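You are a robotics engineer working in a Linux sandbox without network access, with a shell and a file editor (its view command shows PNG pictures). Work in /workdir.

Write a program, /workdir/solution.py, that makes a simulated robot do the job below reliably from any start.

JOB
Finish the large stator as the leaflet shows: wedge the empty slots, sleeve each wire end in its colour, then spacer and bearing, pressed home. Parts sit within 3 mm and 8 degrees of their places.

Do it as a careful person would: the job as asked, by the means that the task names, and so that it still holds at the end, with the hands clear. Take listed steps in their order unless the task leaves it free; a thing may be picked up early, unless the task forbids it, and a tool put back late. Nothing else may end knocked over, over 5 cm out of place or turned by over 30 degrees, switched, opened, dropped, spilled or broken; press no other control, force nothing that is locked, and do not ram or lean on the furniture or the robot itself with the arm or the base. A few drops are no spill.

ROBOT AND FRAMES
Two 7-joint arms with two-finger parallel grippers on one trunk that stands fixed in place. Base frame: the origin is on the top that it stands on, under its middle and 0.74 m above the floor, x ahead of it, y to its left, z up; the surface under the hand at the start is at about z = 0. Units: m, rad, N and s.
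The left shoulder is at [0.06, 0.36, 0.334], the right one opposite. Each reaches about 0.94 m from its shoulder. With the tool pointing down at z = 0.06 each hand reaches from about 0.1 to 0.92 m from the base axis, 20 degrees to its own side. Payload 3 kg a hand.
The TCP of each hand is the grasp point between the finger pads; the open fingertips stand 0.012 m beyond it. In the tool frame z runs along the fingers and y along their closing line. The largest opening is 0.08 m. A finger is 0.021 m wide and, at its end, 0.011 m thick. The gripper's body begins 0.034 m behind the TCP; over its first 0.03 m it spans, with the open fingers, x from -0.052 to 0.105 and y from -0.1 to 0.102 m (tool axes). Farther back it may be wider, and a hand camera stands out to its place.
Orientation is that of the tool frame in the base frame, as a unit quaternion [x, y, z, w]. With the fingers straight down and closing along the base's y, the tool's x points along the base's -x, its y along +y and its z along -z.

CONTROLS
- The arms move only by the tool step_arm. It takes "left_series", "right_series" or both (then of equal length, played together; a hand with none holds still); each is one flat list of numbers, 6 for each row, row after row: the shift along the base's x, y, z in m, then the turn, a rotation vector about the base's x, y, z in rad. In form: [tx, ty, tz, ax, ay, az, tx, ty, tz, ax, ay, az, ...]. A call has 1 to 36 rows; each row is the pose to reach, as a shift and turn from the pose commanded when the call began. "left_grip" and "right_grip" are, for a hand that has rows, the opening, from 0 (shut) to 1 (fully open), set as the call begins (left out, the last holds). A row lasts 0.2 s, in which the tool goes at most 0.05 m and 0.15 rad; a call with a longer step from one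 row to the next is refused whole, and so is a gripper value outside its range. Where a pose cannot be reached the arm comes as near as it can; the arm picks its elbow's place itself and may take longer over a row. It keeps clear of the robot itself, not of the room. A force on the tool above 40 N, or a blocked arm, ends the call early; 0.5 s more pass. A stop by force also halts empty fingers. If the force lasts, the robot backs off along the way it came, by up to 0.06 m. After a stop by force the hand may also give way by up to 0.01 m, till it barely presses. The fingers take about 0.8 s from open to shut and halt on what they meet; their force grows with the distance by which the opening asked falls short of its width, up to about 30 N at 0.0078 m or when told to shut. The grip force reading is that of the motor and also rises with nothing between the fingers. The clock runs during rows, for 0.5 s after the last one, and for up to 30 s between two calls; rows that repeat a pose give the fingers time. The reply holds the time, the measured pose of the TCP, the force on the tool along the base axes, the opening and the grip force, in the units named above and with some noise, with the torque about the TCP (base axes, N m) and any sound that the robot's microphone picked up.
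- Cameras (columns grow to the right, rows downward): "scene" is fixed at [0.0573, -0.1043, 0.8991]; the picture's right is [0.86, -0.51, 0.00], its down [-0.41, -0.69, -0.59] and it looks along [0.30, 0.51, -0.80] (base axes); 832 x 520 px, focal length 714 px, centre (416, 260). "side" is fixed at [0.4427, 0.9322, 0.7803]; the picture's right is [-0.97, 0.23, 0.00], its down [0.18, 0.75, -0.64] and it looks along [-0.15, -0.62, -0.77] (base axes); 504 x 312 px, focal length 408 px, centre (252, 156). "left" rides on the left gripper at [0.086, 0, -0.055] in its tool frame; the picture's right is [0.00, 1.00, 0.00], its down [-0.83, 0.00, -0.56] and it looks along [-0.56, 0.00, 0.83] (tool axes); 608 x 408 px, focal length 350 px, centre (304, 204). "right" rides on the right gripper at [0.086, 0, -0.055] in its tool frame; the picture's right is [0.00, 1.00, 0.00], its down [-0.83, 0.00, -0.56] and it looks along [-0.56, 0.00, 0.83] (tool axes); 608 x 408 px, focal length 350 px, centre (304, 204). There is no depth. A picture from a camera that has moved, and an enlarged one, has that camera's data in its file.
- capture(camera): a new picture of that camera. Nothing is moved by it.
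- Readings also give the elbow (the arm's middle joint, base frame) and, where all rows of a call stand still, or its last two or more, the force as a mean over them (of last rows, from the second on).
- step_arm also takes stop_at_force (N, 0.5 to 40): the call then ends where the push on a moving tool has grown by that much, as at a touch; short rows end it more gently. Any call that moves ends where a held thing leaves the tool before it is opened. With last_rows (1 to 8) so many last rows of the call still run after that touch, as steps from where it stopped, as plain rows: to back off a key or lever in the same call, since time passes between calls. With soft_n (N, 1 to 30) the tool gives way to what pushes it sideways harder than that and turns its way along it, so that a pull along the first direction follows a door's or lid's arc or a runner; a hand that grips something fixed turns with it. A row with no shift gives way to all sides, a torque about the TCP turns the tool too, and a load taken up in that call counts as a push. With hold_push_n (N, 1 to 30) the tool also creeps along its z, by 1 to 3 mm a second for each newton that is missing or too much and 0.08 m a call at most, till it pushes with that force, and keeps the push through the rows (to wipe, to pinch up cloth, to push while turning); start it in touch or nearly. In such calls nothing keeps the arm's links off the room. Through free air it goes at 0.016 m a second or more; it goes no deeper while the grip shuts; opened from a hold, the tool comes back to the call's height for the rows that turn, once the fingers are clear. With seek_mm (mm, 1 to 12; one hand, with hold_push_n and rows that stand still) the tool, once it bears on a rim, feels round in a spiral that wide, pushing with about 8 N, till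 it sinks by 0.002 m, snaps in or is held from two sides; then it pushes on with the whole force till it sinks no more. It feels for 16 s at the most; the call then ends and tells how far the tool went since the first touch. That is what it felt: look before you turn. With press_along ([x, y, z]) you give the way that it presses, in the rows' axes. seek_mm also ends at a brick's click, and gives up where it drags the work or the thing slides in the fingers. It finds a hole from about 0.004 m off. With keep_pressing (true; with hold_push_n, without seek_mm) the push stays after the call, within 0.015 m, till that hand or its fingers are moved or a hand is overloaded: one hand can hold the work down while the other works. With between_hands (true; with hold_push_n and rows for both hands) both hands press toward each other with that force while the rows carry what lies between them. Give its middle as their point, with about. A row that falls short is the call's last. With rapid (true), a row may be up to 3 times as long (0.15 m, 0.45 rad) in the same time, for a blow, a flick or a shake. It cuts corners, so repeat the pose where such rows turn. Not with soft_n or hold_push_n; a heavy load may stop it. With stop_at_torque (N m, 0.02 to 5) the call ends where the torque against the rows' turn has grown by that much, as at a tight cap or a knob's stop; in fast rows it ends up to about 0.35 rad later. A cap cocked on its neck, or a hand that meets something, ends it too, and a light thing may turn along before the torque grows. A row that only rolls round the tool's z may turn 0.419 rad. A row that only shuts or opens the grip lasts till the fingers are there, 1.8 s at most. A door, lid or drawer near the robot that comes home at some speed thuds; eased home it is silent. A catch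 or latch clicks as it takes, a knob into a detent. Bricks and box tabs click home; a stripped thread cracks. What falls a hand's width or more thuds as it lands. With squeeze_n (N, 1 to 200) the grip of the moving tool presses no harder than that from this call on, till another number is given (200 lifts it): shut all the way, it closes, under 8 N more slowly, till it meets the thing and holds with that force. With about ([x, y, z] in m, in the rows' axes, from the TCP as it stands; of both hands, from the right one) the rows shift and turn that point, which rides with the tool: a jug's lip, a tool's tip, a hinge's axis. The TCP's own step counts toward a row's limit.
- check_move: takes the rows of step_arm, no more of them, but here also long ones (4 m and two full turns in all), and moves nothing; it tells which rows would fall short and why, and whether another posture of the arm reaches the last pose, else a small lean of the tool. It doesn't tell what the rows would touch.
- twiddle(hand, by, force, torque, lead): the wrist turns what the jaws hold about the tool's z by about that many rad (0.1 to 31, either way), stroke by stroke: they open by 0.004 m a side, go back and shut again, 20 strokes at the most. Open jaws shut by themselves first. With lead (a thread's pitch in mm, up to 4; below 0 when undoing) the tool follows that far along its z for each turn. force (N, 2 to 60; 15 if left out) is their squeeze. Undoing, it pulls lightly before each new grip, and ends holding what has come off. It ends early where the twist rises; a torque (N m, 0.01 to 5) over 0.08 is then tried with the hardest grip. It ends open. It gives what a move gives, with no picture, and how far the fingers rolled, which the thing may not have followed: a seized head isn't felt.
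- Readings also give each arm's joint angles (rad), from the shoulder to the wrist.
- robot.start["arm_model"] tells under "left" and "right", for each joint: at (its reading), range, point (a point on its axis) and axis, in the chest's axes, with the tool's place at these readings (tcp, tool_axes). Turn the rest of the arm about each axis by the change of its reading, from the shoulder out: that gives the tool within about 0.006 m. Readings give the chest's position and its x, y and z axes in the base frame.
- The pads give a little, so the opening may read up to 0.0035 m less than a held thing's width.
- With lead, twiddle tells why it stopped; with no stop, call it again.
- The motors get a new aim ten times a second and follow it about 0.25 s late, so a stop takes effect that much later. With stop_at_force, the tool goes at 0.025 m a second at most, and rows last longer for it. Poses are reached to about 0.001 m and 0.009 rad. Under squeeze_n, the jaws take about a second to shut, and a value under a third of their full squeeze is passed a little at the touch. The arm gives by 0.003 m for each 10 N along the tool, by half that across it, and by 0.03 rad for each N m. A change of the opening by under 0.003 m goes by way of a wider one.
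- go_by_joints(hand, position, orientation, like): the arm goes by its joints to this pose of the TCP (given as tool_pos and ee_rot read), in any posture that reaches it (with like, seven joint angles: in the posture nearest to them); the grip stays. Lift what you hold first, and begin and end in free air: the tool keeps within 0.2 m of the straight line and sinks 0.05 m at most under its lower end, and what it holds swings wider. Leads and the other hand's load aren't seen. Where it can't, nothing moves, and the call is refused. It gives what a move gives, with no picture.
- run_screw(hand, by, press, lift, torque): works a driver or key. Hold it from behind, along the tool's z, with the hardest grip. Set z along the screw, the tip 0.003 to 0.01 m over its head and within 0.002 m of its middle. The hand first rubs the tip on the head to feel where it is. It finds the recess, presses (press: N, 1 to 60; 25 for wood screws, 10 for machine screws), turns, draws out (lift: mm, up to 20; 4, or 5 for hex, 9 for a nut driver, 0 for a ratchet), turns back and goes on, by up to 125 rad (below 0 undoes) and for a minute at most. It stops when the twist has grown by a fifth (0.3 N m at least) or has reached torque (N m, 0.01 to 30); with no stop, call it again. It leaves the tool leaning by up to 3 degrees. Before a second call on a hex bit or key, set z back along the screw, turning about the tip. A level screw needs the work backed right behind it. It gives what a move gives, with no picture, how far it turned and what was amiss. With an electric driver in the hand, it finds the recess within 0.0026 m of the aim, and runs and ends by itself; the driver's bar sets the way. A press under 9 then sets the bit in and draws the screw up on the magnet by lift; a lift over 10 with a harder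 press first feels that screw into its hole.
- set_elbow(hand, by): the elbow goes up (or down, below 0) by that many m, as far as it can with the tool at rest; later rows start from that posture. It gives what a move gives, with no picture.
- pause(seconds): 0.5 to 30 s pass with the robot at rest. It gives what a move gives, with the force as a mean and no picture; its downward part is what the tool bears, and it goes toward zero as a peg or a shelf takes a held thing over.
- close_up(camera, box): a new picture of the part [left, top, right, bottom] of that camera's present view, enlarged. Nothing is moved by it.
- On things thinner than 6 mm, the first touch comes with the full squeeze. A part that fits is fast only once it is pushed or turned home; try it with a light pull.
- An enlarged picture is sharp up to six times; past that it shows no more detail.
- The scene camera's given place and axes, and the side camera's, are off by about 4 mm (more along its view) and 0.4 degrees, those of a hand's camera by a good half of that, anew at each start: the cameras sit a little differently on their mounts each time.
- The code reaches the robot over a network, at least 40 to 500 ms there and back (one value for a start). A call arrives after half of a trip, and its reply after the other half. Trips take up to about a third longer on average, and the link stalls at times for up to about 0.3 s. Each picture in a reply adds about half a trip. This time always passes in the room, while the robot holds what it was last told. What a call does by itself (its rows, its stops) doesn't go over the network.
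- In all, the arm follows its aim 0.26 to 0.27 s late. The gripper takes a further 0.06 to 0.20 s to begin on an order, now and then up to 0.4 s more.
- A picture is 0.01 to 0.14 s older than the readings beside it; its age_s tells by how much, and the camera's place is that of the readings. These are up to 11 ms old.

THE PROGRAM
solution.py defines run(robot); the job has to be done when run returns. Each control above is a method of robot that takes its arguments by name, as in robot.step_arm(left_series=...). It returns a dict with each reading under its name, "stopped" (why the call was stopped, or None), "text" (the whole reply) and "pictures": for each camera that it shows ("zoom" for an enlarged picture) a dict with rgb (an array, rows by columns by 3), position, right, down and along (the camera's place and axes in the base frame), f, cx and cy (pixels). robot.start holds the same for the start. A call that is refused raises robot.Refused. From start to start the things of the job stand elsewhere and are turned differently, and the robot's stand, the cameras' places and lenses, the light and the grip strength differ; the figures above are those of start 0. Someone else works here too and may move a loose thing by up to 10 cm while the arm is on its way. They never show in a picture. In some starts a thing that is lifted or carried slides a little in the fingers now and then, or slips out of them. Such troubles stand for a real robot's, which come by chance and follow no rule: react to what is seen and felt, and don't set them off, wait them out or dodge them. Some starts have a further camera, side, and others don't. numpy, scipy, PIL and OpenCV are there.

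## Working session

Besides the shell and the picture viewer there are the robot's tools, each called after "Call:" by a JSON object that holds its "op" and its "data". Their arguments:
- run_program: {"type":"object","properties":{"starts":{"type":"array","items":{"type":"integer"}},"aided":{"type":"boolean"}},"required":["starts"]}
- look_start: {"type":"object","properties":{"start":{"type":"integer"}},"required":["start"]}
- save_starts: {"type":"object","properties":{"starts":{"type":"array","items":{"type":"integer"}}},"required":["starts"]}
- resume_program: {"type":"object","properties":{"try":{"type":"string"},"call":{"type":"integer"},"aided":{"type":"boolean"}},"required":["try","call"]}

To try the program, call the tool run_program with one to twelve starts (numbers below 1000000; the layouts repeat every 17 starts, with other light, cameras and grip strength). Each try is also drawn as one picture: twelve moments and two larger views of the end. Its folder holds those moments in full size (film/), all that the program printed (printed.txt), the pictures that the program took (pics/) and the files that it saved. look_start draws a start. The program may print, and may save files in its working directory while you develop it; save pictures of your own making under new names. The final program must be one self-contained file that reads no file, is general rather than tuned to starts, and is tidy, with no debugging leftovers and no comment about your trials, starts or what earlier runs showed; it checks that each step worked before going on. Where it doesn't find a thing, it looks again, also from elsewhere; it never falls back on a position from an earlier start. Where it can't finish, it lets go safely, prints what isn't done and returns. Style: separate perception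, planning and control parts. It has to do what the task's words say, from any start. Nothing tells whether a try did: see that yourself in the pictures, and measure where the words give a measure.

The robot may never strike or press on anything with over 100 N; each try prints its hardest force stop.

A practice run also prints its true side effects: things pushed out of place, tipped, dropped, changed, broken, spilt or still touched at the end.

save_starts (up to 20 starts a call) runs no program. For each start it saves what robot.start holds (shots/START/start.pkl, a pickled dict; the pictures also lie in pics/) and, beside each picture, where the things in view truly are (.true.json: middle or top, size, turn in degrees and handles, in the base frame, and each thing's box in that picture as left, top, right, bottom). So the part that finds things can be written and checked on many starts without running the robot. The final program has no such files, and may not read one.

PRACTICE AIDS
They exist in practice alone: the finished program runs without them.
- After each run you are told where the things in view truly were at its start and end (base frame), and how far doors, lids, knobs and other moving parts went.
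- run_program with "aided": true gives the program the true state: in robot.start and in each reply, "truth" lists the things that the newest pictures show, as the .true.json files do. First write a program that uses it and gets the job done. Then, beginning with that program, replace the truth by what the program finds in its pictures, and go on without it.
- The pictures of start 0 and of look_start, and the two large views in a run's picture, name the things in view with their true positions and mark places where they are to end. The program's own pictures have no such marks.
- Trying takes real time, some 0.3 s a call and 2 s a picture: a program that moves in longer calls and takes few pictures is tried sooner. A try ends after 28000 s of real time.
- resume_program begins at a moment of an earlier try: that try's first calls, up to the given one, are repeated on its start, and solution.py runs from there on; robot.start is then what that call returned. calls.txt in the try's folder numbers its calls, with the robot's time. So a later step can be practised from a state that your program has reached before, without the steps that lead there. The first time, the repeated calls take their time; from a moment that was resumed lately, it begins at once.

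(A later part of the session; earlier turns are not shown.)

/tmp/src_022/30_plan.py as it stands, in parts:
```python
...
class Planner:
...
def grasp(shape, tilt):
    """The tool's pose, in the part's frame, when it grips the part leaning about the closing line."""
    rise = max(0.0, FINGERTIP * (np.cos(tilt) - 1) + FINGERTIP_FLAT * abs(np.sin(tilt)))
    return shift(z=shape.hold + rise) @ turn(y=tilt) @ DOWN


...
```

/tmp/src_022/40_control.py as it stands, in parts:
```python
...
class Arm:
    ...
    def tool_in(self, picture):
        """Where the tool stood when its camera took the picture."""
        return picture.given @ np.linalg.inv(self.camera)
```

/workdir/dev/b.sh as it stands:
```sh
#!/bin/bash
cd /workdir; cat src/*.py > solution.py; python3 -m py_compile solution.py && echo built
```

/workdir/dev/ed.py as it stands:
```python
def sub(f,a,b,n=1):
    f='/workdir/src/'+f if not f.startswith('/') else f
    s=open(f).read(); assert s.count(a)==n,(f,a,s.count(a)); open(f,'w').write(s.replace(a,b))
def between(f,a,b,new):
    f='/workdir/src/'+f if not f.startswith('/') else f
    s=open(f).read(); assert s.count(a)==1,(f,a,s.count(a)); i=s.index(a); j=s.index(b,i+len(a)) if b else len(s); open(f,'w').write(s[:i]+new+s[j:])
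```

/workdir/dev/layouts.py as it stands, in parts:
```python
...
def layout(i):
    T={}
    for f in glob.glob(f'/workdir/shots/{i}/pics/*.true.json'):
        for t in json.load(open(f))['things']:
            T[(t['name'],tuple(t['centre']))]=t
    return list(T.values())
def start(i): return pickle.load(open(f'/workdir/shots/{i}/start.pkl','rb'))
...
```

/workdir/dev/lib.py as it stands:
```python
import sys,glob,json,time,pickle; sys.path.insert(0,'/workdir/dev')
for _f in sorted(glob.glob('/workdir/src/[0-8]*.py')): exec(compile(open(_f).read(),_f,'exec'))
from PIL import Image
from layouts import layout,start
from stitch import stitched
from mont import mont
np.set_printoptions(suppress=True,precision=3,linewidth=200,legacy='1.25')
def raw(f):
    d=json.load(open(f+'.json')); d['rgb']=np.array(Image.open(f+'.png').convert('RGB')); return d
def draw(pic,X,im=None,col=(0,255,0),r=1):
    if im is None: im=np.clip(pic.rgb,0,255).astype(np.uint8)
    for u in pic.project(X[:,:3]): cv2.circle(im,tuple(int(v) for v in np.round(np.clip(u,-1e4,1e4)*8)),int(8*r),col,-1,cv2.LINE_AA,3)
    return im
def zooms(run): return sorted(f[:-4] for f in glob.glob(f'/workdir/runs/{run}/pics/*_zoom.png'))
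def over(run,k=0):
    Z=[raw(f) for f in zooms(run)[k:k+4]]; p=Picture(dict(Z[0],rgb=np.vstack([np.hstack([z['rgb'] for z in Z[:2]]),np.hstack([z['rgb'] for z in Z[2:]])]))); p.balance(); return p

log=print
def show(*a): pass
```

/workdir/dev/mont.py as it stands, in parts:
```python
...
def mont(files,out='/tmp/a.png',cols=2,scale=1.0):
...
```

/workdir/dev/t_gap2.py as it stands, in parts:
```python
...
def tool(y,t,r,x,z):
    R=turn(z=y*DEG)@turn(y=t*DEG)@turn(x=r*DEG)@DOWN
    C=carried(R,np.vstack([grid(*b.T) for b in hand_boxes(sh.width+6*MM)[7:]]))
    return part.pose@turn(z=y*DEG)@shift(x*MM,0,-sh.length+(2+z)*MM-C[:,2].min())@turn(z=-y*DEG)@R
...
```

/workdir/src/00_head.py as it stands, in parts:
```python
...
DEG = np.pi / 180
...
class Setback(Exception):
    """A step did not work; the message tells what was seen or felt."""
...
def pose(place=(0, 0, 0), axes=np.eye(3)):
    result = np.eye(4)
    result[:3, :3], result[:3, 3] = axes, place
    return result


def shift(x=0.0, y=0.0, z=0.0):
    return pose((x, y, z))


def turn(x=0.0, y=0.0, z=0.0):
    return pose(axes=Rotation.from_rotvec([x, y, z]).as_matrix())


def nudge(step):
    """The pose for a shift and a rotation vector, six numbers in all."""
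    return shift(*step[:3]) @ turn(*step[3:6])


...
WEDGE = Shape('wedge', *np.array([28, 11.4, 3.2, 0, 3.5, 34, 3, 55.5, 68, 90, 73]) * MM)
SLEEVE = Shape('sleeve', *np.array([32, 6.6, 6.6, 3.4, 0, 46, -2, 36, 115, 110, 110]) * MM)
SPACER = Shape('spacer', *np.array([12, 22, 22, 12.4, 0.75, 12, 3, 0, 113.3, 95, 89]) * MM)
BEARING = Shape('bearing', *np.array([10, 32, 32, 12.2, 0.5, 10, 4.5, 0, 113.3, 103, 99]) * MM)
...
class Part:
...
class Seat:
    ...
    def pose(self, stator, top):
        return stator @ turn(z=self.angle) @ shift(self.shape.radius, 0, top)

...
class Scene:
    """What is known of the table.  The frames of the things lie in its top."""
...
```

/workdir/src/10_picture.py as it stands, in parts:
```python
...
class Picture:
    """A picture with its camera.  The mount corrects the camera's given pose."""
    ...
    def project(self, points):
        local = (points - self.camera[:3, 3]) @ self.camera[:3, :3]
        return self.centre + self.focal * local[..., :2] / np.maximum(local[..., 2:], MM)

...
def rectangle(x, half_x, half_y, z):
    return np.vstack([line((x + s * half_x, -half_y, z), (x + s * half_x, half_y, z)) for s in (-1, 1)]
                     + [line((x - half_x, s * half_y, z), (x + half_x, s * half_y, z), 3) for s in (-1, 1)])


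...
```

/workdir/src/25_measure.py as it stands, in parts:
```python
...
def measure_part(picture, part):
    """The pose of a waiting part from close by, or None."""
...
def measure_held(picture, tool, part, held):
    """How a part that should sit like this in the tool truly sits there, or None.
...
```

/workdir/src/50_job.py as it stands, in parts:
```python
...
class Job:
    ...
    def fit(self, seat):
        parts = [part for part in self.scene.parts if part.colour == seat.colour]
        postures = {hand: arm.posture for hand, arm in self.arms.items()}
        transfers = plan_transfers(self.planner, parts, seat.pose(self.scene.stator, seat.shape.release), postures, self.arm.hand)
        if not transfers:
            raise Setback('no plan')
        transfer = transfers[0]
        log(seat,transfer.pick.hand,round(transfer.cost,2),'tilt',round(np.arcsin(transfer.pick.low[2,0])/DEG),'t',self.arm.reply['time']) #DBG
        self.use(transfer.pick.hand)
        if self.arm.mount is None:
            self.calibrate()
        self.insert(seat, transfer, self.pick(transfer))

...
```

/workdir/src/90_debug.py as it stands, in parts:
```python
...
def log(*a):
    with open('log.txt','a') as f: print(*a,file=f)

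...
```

Call:
{"op": "run_program", "data": {"starts": [5,19,21,23,25,26], "aided": true}}

```text
start 5: the program crashed; ended at 62 s after 26 calls; force stops 0; side effects: none; picture: runs/024_start5/film.png
truly, at the start (base frame, m): red sleeve middle [0.444, -0.014, 0.03], turned -105.0 degrees; yellow sleeve middle [0.423, -0.091, 0.03], turned -105.0 degrees; blue sleeve middle [0.454, 0.025, 0.03], turned -105.0 degrees; black sleeve middle [0.434, -0.053, 0.03], turned -105.0 degrees; slot wedge middle [0.379, 0.416, 0.02], turned -119.0 degrees; slot wedge middle [0.36, 0.381, 0.02], turned -119.0 degrees; slot wedge middle [0.341, 0.346, 0.02], turned -119.0 degrees; slot wedge middle [0.321, 0.311, 0.02], turned -119.0 degrees; brass spacer middle [0.471, 0.256, 0.006], turned 6.0 degrees; shielded bearing middle [0.277, 0.049, 0.005], turned 122.0 degrees; stator leaflet middle [0.618, 0.196, 0.133], turned -91.0 degrees; folded blue shorts middle [0.33, 0.683, 0.024], turned -89.0 degrees; folded grey shorts middle [0.324, 0.674, 0.008], turned -91.0 degrees; large stator middle [0.36, 0.17, 0.061], turned -90.0 degrees; sleeve rack middle [0.439, -0.033, 0.014], turned -105.0 degrees; wedge rack middle [0.35, 0.363, 0.008], turned -119.0 degrees
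truly, at the end (base frame, m): red sleeve middle [0.444, -0.014, 0.03], turned -105.0 degrees; yellow sleeve middle [0.423, -0.091, 0.03], turned -105.0 degrees; blue sleeve middle [0.454, 0.025, 0.03], turned -105.0 degrees; black sleeve middle [0.434, -0.053, 0.03], turned -105.0 degrees; slot wedge middle [0.379, 0.416, 0.02], turned -119.0 degrees; slot wedge middle [0.36, 0.381, 0.02], turned -119.0 degrees; slot wedge middle [0.341, 0.346, 0.02], turned -119.0 degrees; slot wedge middle [0.321, 0.311, 0.02], turned -119.0 degrees; brass spacer middle [0.471, 0.256, 0.006], turned 6.0 degrees; shielded bearing middle [0.277, 0.049, 0.005], turned 122.0 degrees; wedge rack middle [0.35, 0.363, 0.008], turned -119.0 degrees; large stator middle [0.36, 0.17, 0.061], turned -90.0 degrees; folded grey shorts middle [0.324, 0.674, 0.008], turned -91.0 degrees; folded blue shorts middle [0.33, 0.683, 0.024], turned -89.0 degrees; stator leaflet middle [0.618, 0.196, 0.133], turned -91.0 degrees; yellow screwdriver middle [0.505, -0.532, 0.083], turned -90.0 degrees
Traceback (most recent call last):
  File "solution.py", line 1277, in run
    Job(robot).do()
    ~~~~~~~~~~~~~^^
  File "solution.py", line 1262, in do
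    self.fit(seat)
    ~~~~~~~~^^^^^^
  File "solution.py", line 1249, in fit
    self.insert(seat, transfer, self.pick(transfer))
                                ~~~~~~~~~^^^^^^^^^^
  File "solution.py", line 1164, in pick
    found = measure_part(arm.look(box_round(part.pose, part.shape, 10 * MM)), part)
  File "solution.py", line 560, in measure_part
    edges = seen_edges(picture, shape, part.pose, WEDGE.stored - RACK_TOP)
  File "solution.py", line 554, in seen_edges
    return wedge_edges(eye, depth) if shape is WEDGE else tube_edges(shape, eye)
           ~~~~~~~~~~~^^^^^^^^^^^^
  File "solution.py", line 309, in wedge_edges
    return np.vstack(edges + [rectangle(0, x, y, 0)] * (depth < WEDGE.length))
                             ~~~~~~~~~~~~~~~~~~~~~~~~^~~~~~~~~~~~~~~~~~~~~~~~
TypeError: can't multiply sequence by non-int of type 'numpy.bool'

start 19: the program crashed; ended at 55 s after 26 calls; force stops 0; side effects: none; picture: runs/024_start19/film.png
truly, at the start (base frame, m): red sleeve middle [0.386, 0.192, 0.03], turned -102.0 degrees; yellow sleeve middle [0.37, 0.113, 0.03], turned -102.0 degrees; blue sleeve middle [0.394, 0.231, 0.03], turned -102.0 degrees; black sleeve middle [0.378, 0.152, 0.03], turned -102.0 degrees; slot wedge middle [0.286, 0.617, 0.02], turned -80.0 degrees; slot wedge middle [0.293, 0.577, 0.02], turned -80.0 degrees; slot wedge middle [0.3, 0.538, 0.02], turned -80.0 degrees; slot wedge middle [0.307, 0.499, 0.02], turned -80.0 degrees; brass spacer middle [0.449, 0.543, 0.006], turned -64.0 degrees; shielded bearing middle [0.297, 0.165, 0.005], turned -20.0 degrees; stator leaflet middle [0.611, 0.42, 0.133], turned -86.0 degrees; large stator middle [0.36, 0.37, 0.061], turned -90.0 degrees; upper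 motor cover middle [0.415, -0.055, 0.021], turned -70.0 degrees; cover screw middle [0.505, -0.235, 0.041], turned -90.0 degrees; sleeve rack middle [0.382, 0.172, 0.014], turned -102.0 degrees; wedge rack middle [0.297, 0.558, 0.008], turned -80.0 degrees
truly, at the end (base frame, m): red sleeve middle [0.386, 0.192, 0.03], turned -102.0 degrees; yellow sleeve middle [0.37, 0.113, 0.03], turned -102.0 degrees; blue sleeve middle [0.394, 0.231, 0.03], turned -102.0 degrees; black sleeve middle [0.378, 0.152, 0.03], turned -102.0 degrees; slot wedge middle [0.286, 0.617, 0.02], turned -80.0 degrees; slot wedge middle [0.307, 0.499, 0.02], turned -80.0 degrees; brass spacer middle [0.449, 0.543, 0.006], turned -64.0 degrees; shielded bearing middle [0.297, 0.165, 0.005], turned -20.0 degrees; wedge rack middle [0.297, 0.558, 0.008], turned -80.0 degrees; large stator middle [0.36, 0.37, 0.061], turned -90.0 degrees; folded grey shorts middle [0.324, 0.874, 0.008], turned -91.0 degrees; folded blue shorts middle [0.33, 0.883, 0.024], turned -89.0 degrees; stator leaflet middle [0.611, 0.42, 0.133], turned -86.0 degrees; yellow screwdriver middle [0.505, -0.332, 0.083], turned -90.0 degrees; cover screw middle [0.505, -0.295, 0.041], turned -90.0 degrees
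Traceback (most recent call last):
  File "solution.py", line 1277, in run
    Job(robot).do()
    ~~~~~~~~~~~~~^^
  File "solution.py", line 1262, in do
    self.fit(seat)
    ~~~~~~~~^^^^^^
  File "solution.py", line 1249, in fit
    self.insert(seat, transfer, self.pick(transfer))
                                ~~~~~~~~~^^^^^^^^^^
  File "solution.py", line 1164, in pick
    found = measure_part(arm.look(box_round(part.pose, part.shape, 10 * MM)), part)
  File "solution.py", line 560, in measure_part
    edges = seen_edges(picture, shape, part.pose, WEDGE.stored - RACK_TOP)
  File "solution.py", line 554, in seen_edges
    return wedge_edges(eye, depth) if shape is WEDGE else tube_edges(shape, eye)
           ~~~~~~~~~~~^^^^^^^^^^^^
  File "solution.py", line 309, in wedge_edges
    return np.vstack(edges + [rectangle(0, x, y, 0)] * (depth < WEDGE.length))
                             ~~~~~~~~~~~~~~~~~~~~~~~~^~~~~~~~~~~~~~~~~~~~~~~~
TypeError: can't multiply sequence by non-int of type 'numpy.bool'

start 21: the program crashed; ended at 56 s after 26 calls; force stops 0; side effects: none; picture: runs/024_start21/film.png
truly, at the start (base frame, m): red sleeve middle [0.232, 0.312, 0.03], turned -100.0 degrees; yellow sleeve middle [0.218, 0.233, 0.03], turned -100.0 degrees; blue sleeve middle [0.239, 0.351, 0.03], turned -100.0 degrees; black sleeve middle [0.225, 0.273, 0.03], turned -100.0 degrees; slot wedge middle [0.208, 0.633, 0.02], turned -60.0 degrees; slot wedge middle [0.228, 0.599, 0.02], turned -60.0 degrees; slot wedge middle [0.248, 0.564, 0.02], turned -60.0 degrees; slot wedge middle [0.268, 0.529, 0.02], turned -60.0 degrees; brass spacer middle [0.458, 0.452, 0.006], turned -109.0 degrees; shielded bearing middle [0.446, 0.262, 0.005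], turned 62.0 degrees; upper motor cover middle [0.415, -0.055, 0.021], turned -70.0 degrees; large stator middle [0.36, 0.37, 0.061], turned -90.0 degrees; stator leaflet middle [0.634, 0.37, 0.133], turned -90.0 degrees; cover screw middle [0.505, -0.235, 0.041], turned -90.0 degrees; large red bearing middle [0.265, -0.04, 0.006], turned -90.0 degrees; cover screw middle [0.505, -0.265, 0.041], turned -90.0 degrees
truly, at the end (base frame, m): red sleeve middle [0.232, 0.312, 0.03], turned -100.0 degrees; yellow sleeve middle [0.218, 0.233, 0.03], turned -100.0 degrees; blue sleeve middle [0.239, 0.351, 0.03], turned -100.0 degrees; black sleeve middle [0.225, 0.273, 0.03], turned -100.0 degrees; slot wedge middle [0.208, 0.633, 0.02], turned -60.0 degrees; slot wedge middle [0.248, 0.564, 0.02], turned -60.0 degrees; slot wedge middle [0.268, 0.529, 0.02], turned -60.0 degrees; brass spacer middle [0.458, 0.452, 0.006], turned -109.0 degrees; shielded bearing middle [0.446, 0.262, 0.005], turned 62.0 degrees; wedge rack middle [0.238, 0.581, 0.008], turned -60.0 degrees; folded grey shorts middle [0.324, 0.875, 0.008], turned -91.0 degrees; large stator middle [0.36, 0.37, 0.061], turned -90.0 degrees; folded blue shorts middle [0.33, 0.883, 0.024], turned -89.0 degrees; sleeve rack middle [0.228, 0.292, 0.014], turned -100.0 degrees; yellow screwdriver middle [0.505, -0.332, 0.083], turned -90.0 degrees; cover screw middle [0.505, -0.295, 0.041], turned -90.0 degrees
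Traceback (most recent call last):
  File "solution.py", line 1277, in run
    Job(robot).do()
    ~~~~~~~~~~~~~^^
  File "solution.py", line 1262, in do
    self.fit(seat)
    ~~~~~~~~^^^^^^
  File "solution.py", line 1249, in fit
    self.insert(seat, transfer, self.pick(transfer))
                                ~~~~~~~~~^^^^^^^^^^
  File "solution.py", line 1164, in pick
    found = measure_part(arm.look(box_round(part.pose, part.shape, 10 * MM)), part)
  File "solution.py", line 560, in measure_part
    edges = seen_edges(picture, shape, part.pose, WEDGE.stored - RACK_TOP)
  File "solution.py", line 554, in seen_edges
    return wedge_edges(eye, depth) if shape is WEDGE else tube_edges(shape, eye)
           ~~~~~~~~~~~^^^^^^^^^^^^
  File "solution.py", line 309, in wedge_edges
    return np.vstack(edges + [rectangle(0, x, y, 0)] * (depth < WEDGE.length))
                             ~~~~~~~~~~~~~~~~~~~~~~~~^~~~~~~~~~~~~~~~~~~~~~~~
TypeError: can't multiply sequence by non-int of type 'numpy.bool'

start 23: the program crashed; ended at 71 s after 27 calls; force stops 0; side effects: none; picture: runs/024_start23/film.png
truly, at the start (base frame, m): red sleeve middle [0.277, -0.061, 0.03], turned -100.0 degrees; yellow sleeve middle [0.263, -0.139, 0.03], turned -100.0 degrees; blue sleeve middle [0.284, -0.021, 0.03], turned -100.0 degrees; black sleeve middle [0.27, -0.1, 0.03], turned -100.0 degrees; slot wedge middle [0.346, 0.384, 0.02], turned -110.0 degrees; slot wedge middle [0.332, 0.346, 0.02], turned -110.0 degrees; slot wedge middle [0.318, 0.308, 0.02], turned -110.0 degrees; slot wedge middle [0.304, 0.271, 0.02], turned -110.0 degrees; brass spacer middle [0.415, 0.2, 0.006], turned -56.0 degrees; shielded bearing middle [0.396, -0.054,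 0.005], turned -134.0 degrees; stator leaflet middle [0.564, 0.139, 0.133], turned -88.0 degrees; wedge rack middle [0.325, 0.327, 0.008], turned -110.0 degrees; large stator middle [0.31, 0.12, 0.061], turned -90.0 degrees; folded blue shorts middle [0.28, 0.633, 0.024], turned -89.0 degrees; folded grey shorts middle [0.274, 0.624, 0.008], turned -91.0 degrees; sleeve rack middle [0.274, -0.08, 0.014], turned -100.0 degrees
truly, at the end (base frame, m): red sleeve middle [0.277, -0.061, 0.03], turned -100.0 degrees; yellow sleeve middle [0.263, -0.139, 0.03], turned -100.0 degrees; blue sleeve middle [0.284, -0.021, 0.03], turned -100.0 degrees; black sleeve middle [0.27, -0.1, 0.03], turned -100.0 degrees; slot wedge middle [0.346, 0.384, 0.02], turned -110.0 degrees; slot wedge middle [0.332, 0.346, 0.02], turned -110.0 degrees; slot wedge middle [0.318, 0.308, 0.02], turned -110.0 degrees; slot wedge middle [0.304, 0.271, 0.02], turned -110.0 degrees; brass spacer middle [0.415, 0.2, 0.006], turned -56.0 degrees; shielded bearing middle [0.396, -0.054, 0.005], turned -134.0 degrees; wedge rack middle [0.325, 0.327, 0.008], turned -110.0 degrees; large stator middle [0.31, 0.12, 0.061], turned -90.0 degrees; folded grey shorts middle [0.274, 0.624, 0.008], turned -91.0 degrees; folded blue shorts middle [0.28, 0.633, 0.024], turned -89.0 degrees; stator leaflet middle [0.564, 0.139, 0.133], turned -88.0 degrees
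Traceback (most recent call last):
  File "solution.py", line 1277, in run
    Job(robot).do()
    ~~~~~~~~~~~~~^^
  File "solution.py", line 1262, in do
    self.fit(seat)
    ~~~~~~~~^^^^^^
  File "solution.py", line 1249, in fit
    self.insert(seat, transfer, self.pick(transfer))
                                ~~~~~~~~~^^^^^^^^^^
  File "solution.py", line 1164, in pick
    found = measure_part(arm.look(box_round(part.pose, part.shape, 10 * MM)), part)
  File "solution.py", line 560, in measure_part
    edges = seen_edges(picture, shape, part.pose, WEDGE.stored - RACK_TOP)
  File "solution.py", line 554, in seen_edges
    return wedge_edges(eye, depth) if shape is WEDGE else tube_edges(shape, eye)
           ~~~~~~~~~~~^^^^^^^^^^^^
  File "solution.py", line 309, in wedge_edges
    return np.vstack(edges + [rectangle(0, x, y, 0)] * (depth < WEDGE.length))
                             ~~~~~~~~~~~~~~~~~~~~~~~~^~~~~~~~~~~~~~~~~~~~~~~~
TypeError: can't multiply sequence by non-int of type 'numpy.bool'

start 25: the program crashed; ended at 103 s after 42 calls; force stops 0; side effects: none; picture: runs/024_start25/film.png
truly, at the start (base frame, m): red sleeve middle [0.286, -0.002, 0.03], turned -84.0 degrees; yellow sleeve middle [0.294, -0.081, 0.03], turned -84.0 degrees; blue sleeve middle [0.282, 0.038, 0.03], turned -84.0 degrees; black sleeve middle [0.29, -0.041, 0.03], turned -84.0 degrees; slot wedge middle [0.304, 0.46, 0.02], turned -94.0 degrees; slot wedge middle [0.301, 0.42, 0.02], turned -94.0 degrees; slot wedge middle [0.299, 0.38, 0.02], turned -94.0 degrees; slot wedge middle [0.296, 0.34, 0.02], turned -94.0 degrees; brass spacer middle [0.353, 0.012, 0.006], turned 69.0 degrees; shielded bearing middle [0.469, 0.077, 0.005], turned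 -8.0 degrees; stator leaflet middle [0.636, 0.133, 0.133], turned -90.0 degrees; large stator middle [0.36, 0.17, 0.061], turned -90.0 degrees; wedge rack middle [0.3, 0.4, 0.008], turned -94.0 degrees; folded blue shorts middle [0.33, 0.683, 0.024], turned -89.0 degrees; sleeve rack middle [0.288, -0.021, 0.014], turned -84.0 degrees; folded grey shorts middle [0.324, 0.674, 0.008], turned -91.0 degrees
truly, at the end (base frame, m): slot wedge middle [0.304, 0.46, 0.02], turned -94.0 degrees; slot wedge middle [0.301, 0.42, 0.02], turned -94.0 degrees; slot wedge middle [0.299, 0.38, 0.02], turned -94.0 degrees; slot wedge middle [0.296, 0.34, 0.02], turned -94.0 degrees; brass spacer middle [0.353, 0.012, 0.006], turned 69.0 degrees; shielded bearing middle [0.469, 0.077, 0.005], turned -8.0 degrees; wedge rack middle [0.3, 0.4, 0.008], turned -94.0 degrees; large stator middle [0.36, 0.17, 0.061], turned -90.0 degrees; folded grey shorts middle [0.324, 0.674, 0.008], turned -91.0 degrees; folded blue shorts middle [0.33, 0.683, 0.024], turned -89.0 degrees; sleeve rack middle [0.288, -0.021, 0.014], turned -84.0 degrees; stator leaflet middle [0.636, 0.133, 0.133], turned -90.0 degrees
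Traceback (most recent call last):
  File "solution.py", line 1277, in run
    Job(robot).do()
    ~~~~~~~~~~~~~^^
  File "solution.py", line 1262, in do
    self.fit(seat)
    ~~~~~~~~^^^^^^
  File "solution.py", line 1249, in fit
    self.insert(seat, transfer, self.pick(transfer))
                                ~~~~~~~~~^^^^^^^^^^
  File "solution.py", line 1164, in pick
    found = measure_part(arm.look(box_round(part.pose, part.shape, 10 * MM)), part)
  File "solution.py", line 560, in measure_part
    edges = seen_edges(picture, shape, part.pose, WEDGE.stored - RACK_TOP)
  File "solution.py", line 554, in seen_edges
    return wedge_edges(eye, depth) if shape is WEDGE else tube_edges(shape, eye)
           ~~~~~~~~~~~^^^^^^^^^^^^
  File "solution.py", line 309, in wedge_edges
    return np.vstack(edges + [rectangle(0, x, y, 0)] * (depth < WEDGE.length))
                             ~~~~~~~~~~~~~~~~~~~~~~~~^~~~~~~~~~~~~~~~~~~~~~~~
TypeError: can't multiply sequence by non-int of type 'numpy.bool'

start 26: the program crashed; ended at 60 s after 26 calls; force stops 0; side effects: none; picture: runs/024_start26/film.png
truly, at the start (base frame, m): red sleeve middle [0.286, 0.213, 0.03], turned -80.0 degrees; yellow sleeve middle [0.301, 0.134, 0.03], turned -80.0 degrees; blue sleeve middle [0.279, 0.252, 0.03], turned -80.0 degrees; black sleeve middle [0.294, 0.174, 0.03], turned -80.0 degrees; slot wedge middle [0.237, 0.639, 0.02], turned -84.0 degrees; slot wedge middle [0.241, 0.599, 0.02], turned -84.0 degrees; slot wedge middle [0.245, 0.559, 0.02], turned -84.0 degrees; slot wedge middle [0.25, 0.519, 0.02], turned -84.0 degrees; brass spacer middle [0.411, 0.531, 0.006], turned -34.0 degrees; shielded bearing middle [0.469, 0.431, 0.005], turned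 39.0 degrees; large stator middle [0.36, 0.37, 0.061], turned -90.0 degrees; stator leaflet middle [0.629, 0.311, 0.133], turned -90.0 degrees; wedge rack middle [0.243, 0.579, 0.008], turned -84.0 degrees; upper motor cover middle [0.415, -0.055, 0.021], turned -70.0 degrees; sleeve rack middle [0.29, 0.193, 0.014], turned -80.0 degrees
truly, at the end (base frame, m): red sleeve middle [0.286, 0.213, 0.03], turned -80.0 degrees; yellow sleeve middle [0.301, 0.134, 0.03], turned -80.0 degrees; blue sleeve middle [0.279, 0.252, 0.03], turned -80.0 degrees; black sleeve middle [0.294, 0.174, 0.03], turned -80.0 degrees; slot wedge middle [0.237, 0.639, 0.02], turned -84.0 degrees; slot wedge middle [0.241, 0.599, 0.02], turned -84.0 degrees; slot wedge middle [0.25, 0.519, 0.02], turned -84.0 degrees; brass spacer middle [0.411, 0.531, 0.006], turned -34.0 degrees; shielded bearing middle [0.469, 0.431, 0.005], turned 39.0 degrees; wedge rack middle [0.243, 0.579, 0.008], turned -84.0 degrees; folded grey shorts middle [0.324, 0.874, 0.008], turned -91.0 degrees; folded blue shorts middle [0.33, 0.883, 0.024], turned -89.0 degrees; large stator middle [0.36, 0.37, 0.061], turned -90.0 degrees; yellow screwdriver middle [0.505, -0.332, 0.083], turned -90.0 degrees; cover screw middle [0.505, -0.295, 0.041], turned -90.0 degrees; cover screw middle [0.505, -0.265, 0.041], turned -90.0 degrees
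Traceback (most recent call last):
  File "solution.py", line 1277, in run
    Job(robot).do()
    ~~~~~~~~~~~~~^^
  File "solution.py", line 1262, in do
    self.fit(seat)
    ~~~~~~~~^^^^^^
  File "solution.py", line 1249, in fit
    self.insert(seat, transfer, self.pick(transfer))
                                ~~~~~~~~~^^^^^^^^^^
  File "solution.py", line 1164, in pick
    found = measure_part(arm.look(box_round(part.pose, part.shape, 10 * MM)), part)
  File "solution.py", line 560, in measure_part
    edges = seen_edges(picture, shape, part.pose, WEDGE.stored - RACK_TOP)
  File "solution.py", line 554, in seen_edges
    return wedge_edges(eye, depth) if shape is WEDGE else tube_edges(shape, eye)
           ~~~~~~~~~~~^^^^^^^^^^^^
  File "solution.py", line 309, in wedge_edges
    return np.vstack(edges + [rectangle(0, x, y, 0)] * (depth < WEDGE.length))
                             ~~~~~~~~~~~~~~~~~~~~~~~~^~~~~~~~~~~~~~~~~~~~~~~~
TypeError: can't multiply sequence by non-int of type 'numpy.bool'
```

```bash
cd /workdir; python - <<'E'
exec(open('/workdir/dev/ed.py').read())
sub('10_picture.py',"    return np.vstack(edges + [rectangle(0, x, y, 0)] * (depth < WEDGE.length))","    return np.vstack(edges if depth == WEDGE.length else edges + [rectangle(0, x, y, 0)])")
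E
dev/b.sh; cat > dev/t_held.py <<'E'
exec(open('/workdir/dev/lib.py').read())
Z=zooms('022_start0'); st=start(0)
mount=nudge(np.array([1.93,0.46,5.23,-0.74,-0.93,-1.7])*1e-3)
class R: start=st
arm=Arm(R,'left',Planner(st,Scene())); ims=[]
def show(n,p,X): ims.append(draw(p,X,r=1.2))
W=[t for t in layout(0) if t['name']=='slot wedge']
for k in (8,12,16):
    p=Picture(raw(Z[k]),mount); t=min(W,key=lambda t:np.linalg.norm(p.project(np.array(t['centre']))-[304,204]))
    measure_part(p,Part(WEDGE,'white',shift(*t['centre'][:2],.034)@turn(z=t['yaw']*DEG)))
for k,sh,col,tilt,side in ((10,WEDGE,'white',-18,0),(18,WEDGE,'white',-6,90),(26,SLEEVE,'black',0,0),(44,SPACER,'brass',18,0),(48,BEARING,'steel',-12,0)):
    p=Picture(raw(Z[k]),mount); tool=arm.tool_in(p); tilt=-np.arcsin(tool[2,0])
    measure_held(p,tool,Part(sh,col,None),np.linalg.inv(turn(z=side*DEG)@grasp(sh,-tilt)))
mont(ims,'/tmp/a.png',4,.65)
E
python dev/t_held.py
```

```text
built
  part white 0.9 1.0 [ 0.29  0.3  -0.  ] [-0.13  0.08  0.02]
  part white 0.77 1.0 [-0.17 -0.04 -0.  ] [-0.13 -0.09 -1.81]
  part white 0.96 1.0 [-0.33  0.55 -0.  ] [-0.16 -0.33  0.08]
  held white (0.76, array([-0.4 , -0.29, -0.14]), array([ 0. , -0.2, -0. ])) (0.87, array([-2.79, -0.19,  4.25]), array([ 0.2, -4.2, -0. ]))
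  held white (0.5, array([-0.26,  0.2 , -0.06]), array([ 0.5, -0.9,  0.1])) (0.49, array([-5.68,  0.05,  2.39]), array([0.3, 5.8, 0. ]))
  held black (0.46, array([-0.01,  0.07,  0.04]), array([ 0. , -1.9,  0. ])) (0.52, array([-3.29, -0.07,  1.94]), array([-0.1,  0.7,  0. ]))
  held brass (0.67, array([0.35, 0.02, 0.19]), array([ 0.1,  0. , -0. ])) (0.67, array([-0.36, -0.  ,  0.75]), array([ 0. , -0.3, -0. ]))
  held steel (0.59, array([-0.17,  0.03,  0.  ]), array([0.2, 0.1, 0. ])) (0.63, array([-1.1 ,  0.04,  0.75]), array([ 0.1, -0.6,  0. ]))
```

View /tmp/a.png

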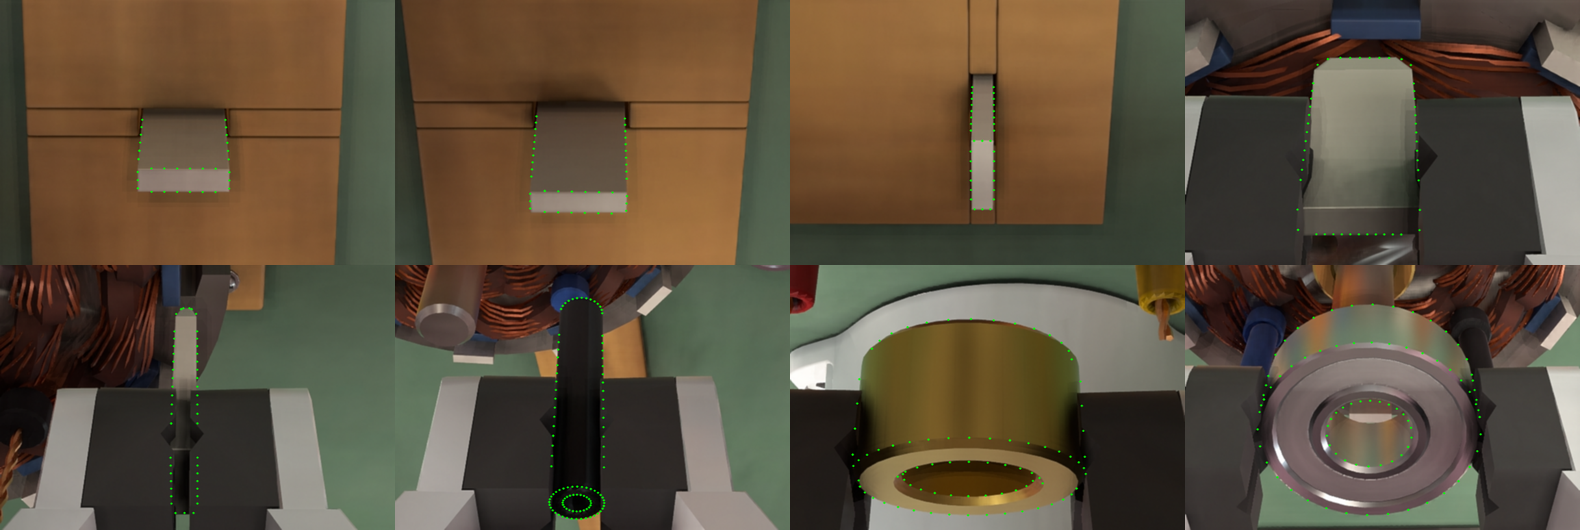

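Call:
{"op": "run_program", "data": {"starts": [5], "aided": true}}

```text
start 5: the program crashed; ended at 259 s after 125 calls; force stops 0; side effects: none; picture: runs/025_start5/film.png
truly, at the start (base frame, m): red sleeve middle [0.444, -0.014, 0.03], turned -105.0 degrees; yellow sleeve middle [0.423, -0.091, 0.03], turned -105.0 degrees; blue sleeve middle [0.454, 0.025, 0.03], turned -105.0 degrees; black sleeve middle [0.434, -0.053, 0.03], turned -105.0 degrees; slot wedge middle [0.379, 0.416, 0.02], turned -119.0 degrees; slot wedge middle [0.36, 0.381, 0.02], turned -119.0 degrees; slot wedge middle [0.341, 0.346, 0.02], turned -119.0 degrees; slot wedge middle [0.321, 0.311, 0.02], turned -119.0 degrees; brass spacer middle [0.471, 0.256, 0.006], turned 6.0 degrees; shielded bearing middle [0.277, 0.049, 0.005], turned 122.0 degrees; stator leaflet middle [0.618, 0.196, 0.133], turned -91.0 degrees; folded blue shorts middle [0.33, 0.683, 0.024], turned -89.0 degrees; folded grey shorts middle [0.324, 0.674, 0.008], turned -91.0 degrees; large stator middle [0.36, 0.17, 0.061], turned -90.0 degrees; sleeve rack middle [0.439, -0.033, 0.014], turned -105.0 degrees; wedge rack middle [0.35, 0.363, 0.008], turned -119.0 degrees
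truly, at the end (base frame, m): red sleeve middle [0.444, -0.014, 0.03], turned -105.0 degrees; yellow sleeve middle [0.423, -0.091, 0.03], turned -105.0 degrees; blue sleeve middle [0.454, 0.025, 0.03], turned -105.0 degrees; black sleeve middle [0.434, -0.053, 0.03], turned -105.0 degrees; slot wedge middle [0.305, 0.17, 0.059], turned 180.0 degrees; slot wedge middle [0.398, 0.347, 0.002], turned 57.0 degrees; slot wedge middle [0.416, 0.17, 0.059], turned 179.0 degrees; slot wedge middle [0.36, 0.225, 0.059], turned -89.0 degrees; brass spacer middle [0.471, 0.256, 0.006], turned 6.0 degrees; shielded bearing middle [0.277, 0.049, 0.005], turned 122.0 degrees; large stator middle [0.36, 0.17, 0.061], turned -90.0 degrees; wedge rack middle [0.349, 0.363, 0.008], turned -119.0 degrees; stator leaflet middle [0.618, 0.196, 0.133], turned -91.0 degrees; sleeve rack middle [0.439, -0.033, 0.014], turned -105.0 degrees; folded blue shorts middle [0.33, 0.683, 0.024], turned -89.0 degrees
Traceback (most recent call last):
  File "solution.py", line 1277, in run
    Job(robot).do()
    ~~~~~~~~~~~~~^^
  File "solution.py", line 1262, in do
    self.fit(seat)
    ~~~~~~~~^^^^^^
  File "solution.py", line 1241, in fit
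    transfers = plan_transfers(self.planner, parts, seat.pose(self.scene.stator, seat.shape.release), postures, self.arm.hand)
  File "solution.py", line 930, in plan_transfers
    shape, transfers = parts[0].shape, []
                       ~~~~~^^^
IndexError: list index out of range
```

```bash
cd /workdir; cat > dev/lg.sh <<'E'
#!/bin/bash
# compact log: dev/lg.sh run-prefix [pattern]
for d in /workdir/runs/$1*; do echo "== $(basename $d) $(cat $d/printed.txt | tail -3)"; grep -E "${2:-SETBACK|TRUE|^[a-z]|    T |refused|short|no route|other post}" $d/log.txt | sed 's/array//g; s/stopped in row/row/; s/the commanded pose.*one//; s/  */ /g' | cut -c1-${W:-200}; done
E
chmod +x dev/lg.sh; dev/lg.sh 025 'SETBACK|TRUE|held|^[a-z]|    T '
```

```text
== 025_start5     shape, transfers = parts[0].shape, []
                       ~~~~~^^^
IndexError: list index out of range
stator score 0.72
calibrate [ 0.85 2.48 -0. -0. 0. 2.25 1.27 1.69 2.16 1.18 2.57 -3.32] [0.8, 0.75, 0.79, 0.78]
wedge at 180 degrees left 1.56 tilt -12 t 38.5
 held white (0.74, ([ 0.51, -0.36, 0.14]), ([0. , 1.1, 0. ])) (0.82, ([-0.15, -0.44, 1.07]), ([-0.1, 0.7, 0.1]))
 TRUE-est [-0.1 -0.1 -0.2] tilt 1 est tilt 0.9
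 held white (0.8, ([ 0.21, -0.05, 0.18]), ([-0.1, -0.8, 0. ])) (0.82, ([-2.75, -0.22, 2.28]), ([-0.1, 2.1, 0. ]))
 TRUE-est [-0.2 0.1 0.5] tilt 1 est tilt 0.9
wedge at 0 degrees left 1.61 tilt -12 t 94.4
SETBACK wedge at 0 degrees the arm did not get there (stopped (left hand): the held thing left the tool; ) t 120.5 tcp [0.416 0.179 0.181] w 0.0
stator score 0.73
 T slot wedge [0.398, 0.347, 0.002] 57.0 90
wedge at 0 degrees left 2.3 tilt 23 t 130.2
 held white (0.72, ([ 0.21, -0.23, 0.11]), ([-0., 0., 0.])) (0.8, ([-4.41, -0.49, 6.61]), ([ 0. , -4.1, 0.1]))
 TRUE-est [ 0.4 -0.1 -0.4] tilt 1 est tilt 0.1
wedge at 90 degrees right 2.95 tilt 0 t 181.6
calibrate [ 1.08 0.58 0. -0. 0. -10.35 -1.05 -0.49 0.01 2.03 -0.78 0.84] [0.78, 0.66, 0.72, 0.77]
 held white (0.69, ([0.01, 0.54, 0. ]), ([ 0.1, 0.2, -0. ])) (0.74, ([-3.87, 0.82, 2.48]), ([ 0.2, 3.5, -0. ]))
 TRUE-est [-0.9 -1.3 0.1] tilt 1 est tilt 0.1
```

```bash
cd /workdir; python - <<'E'
exec(open('/workdir/dev/ed.py').read())
sub('50_job.py',"        postures = {hand","        if not parts:\n            raise Setback('no plan: no part')\n        postures = {hand")
E
dev/b.sh
```

```text
built
```

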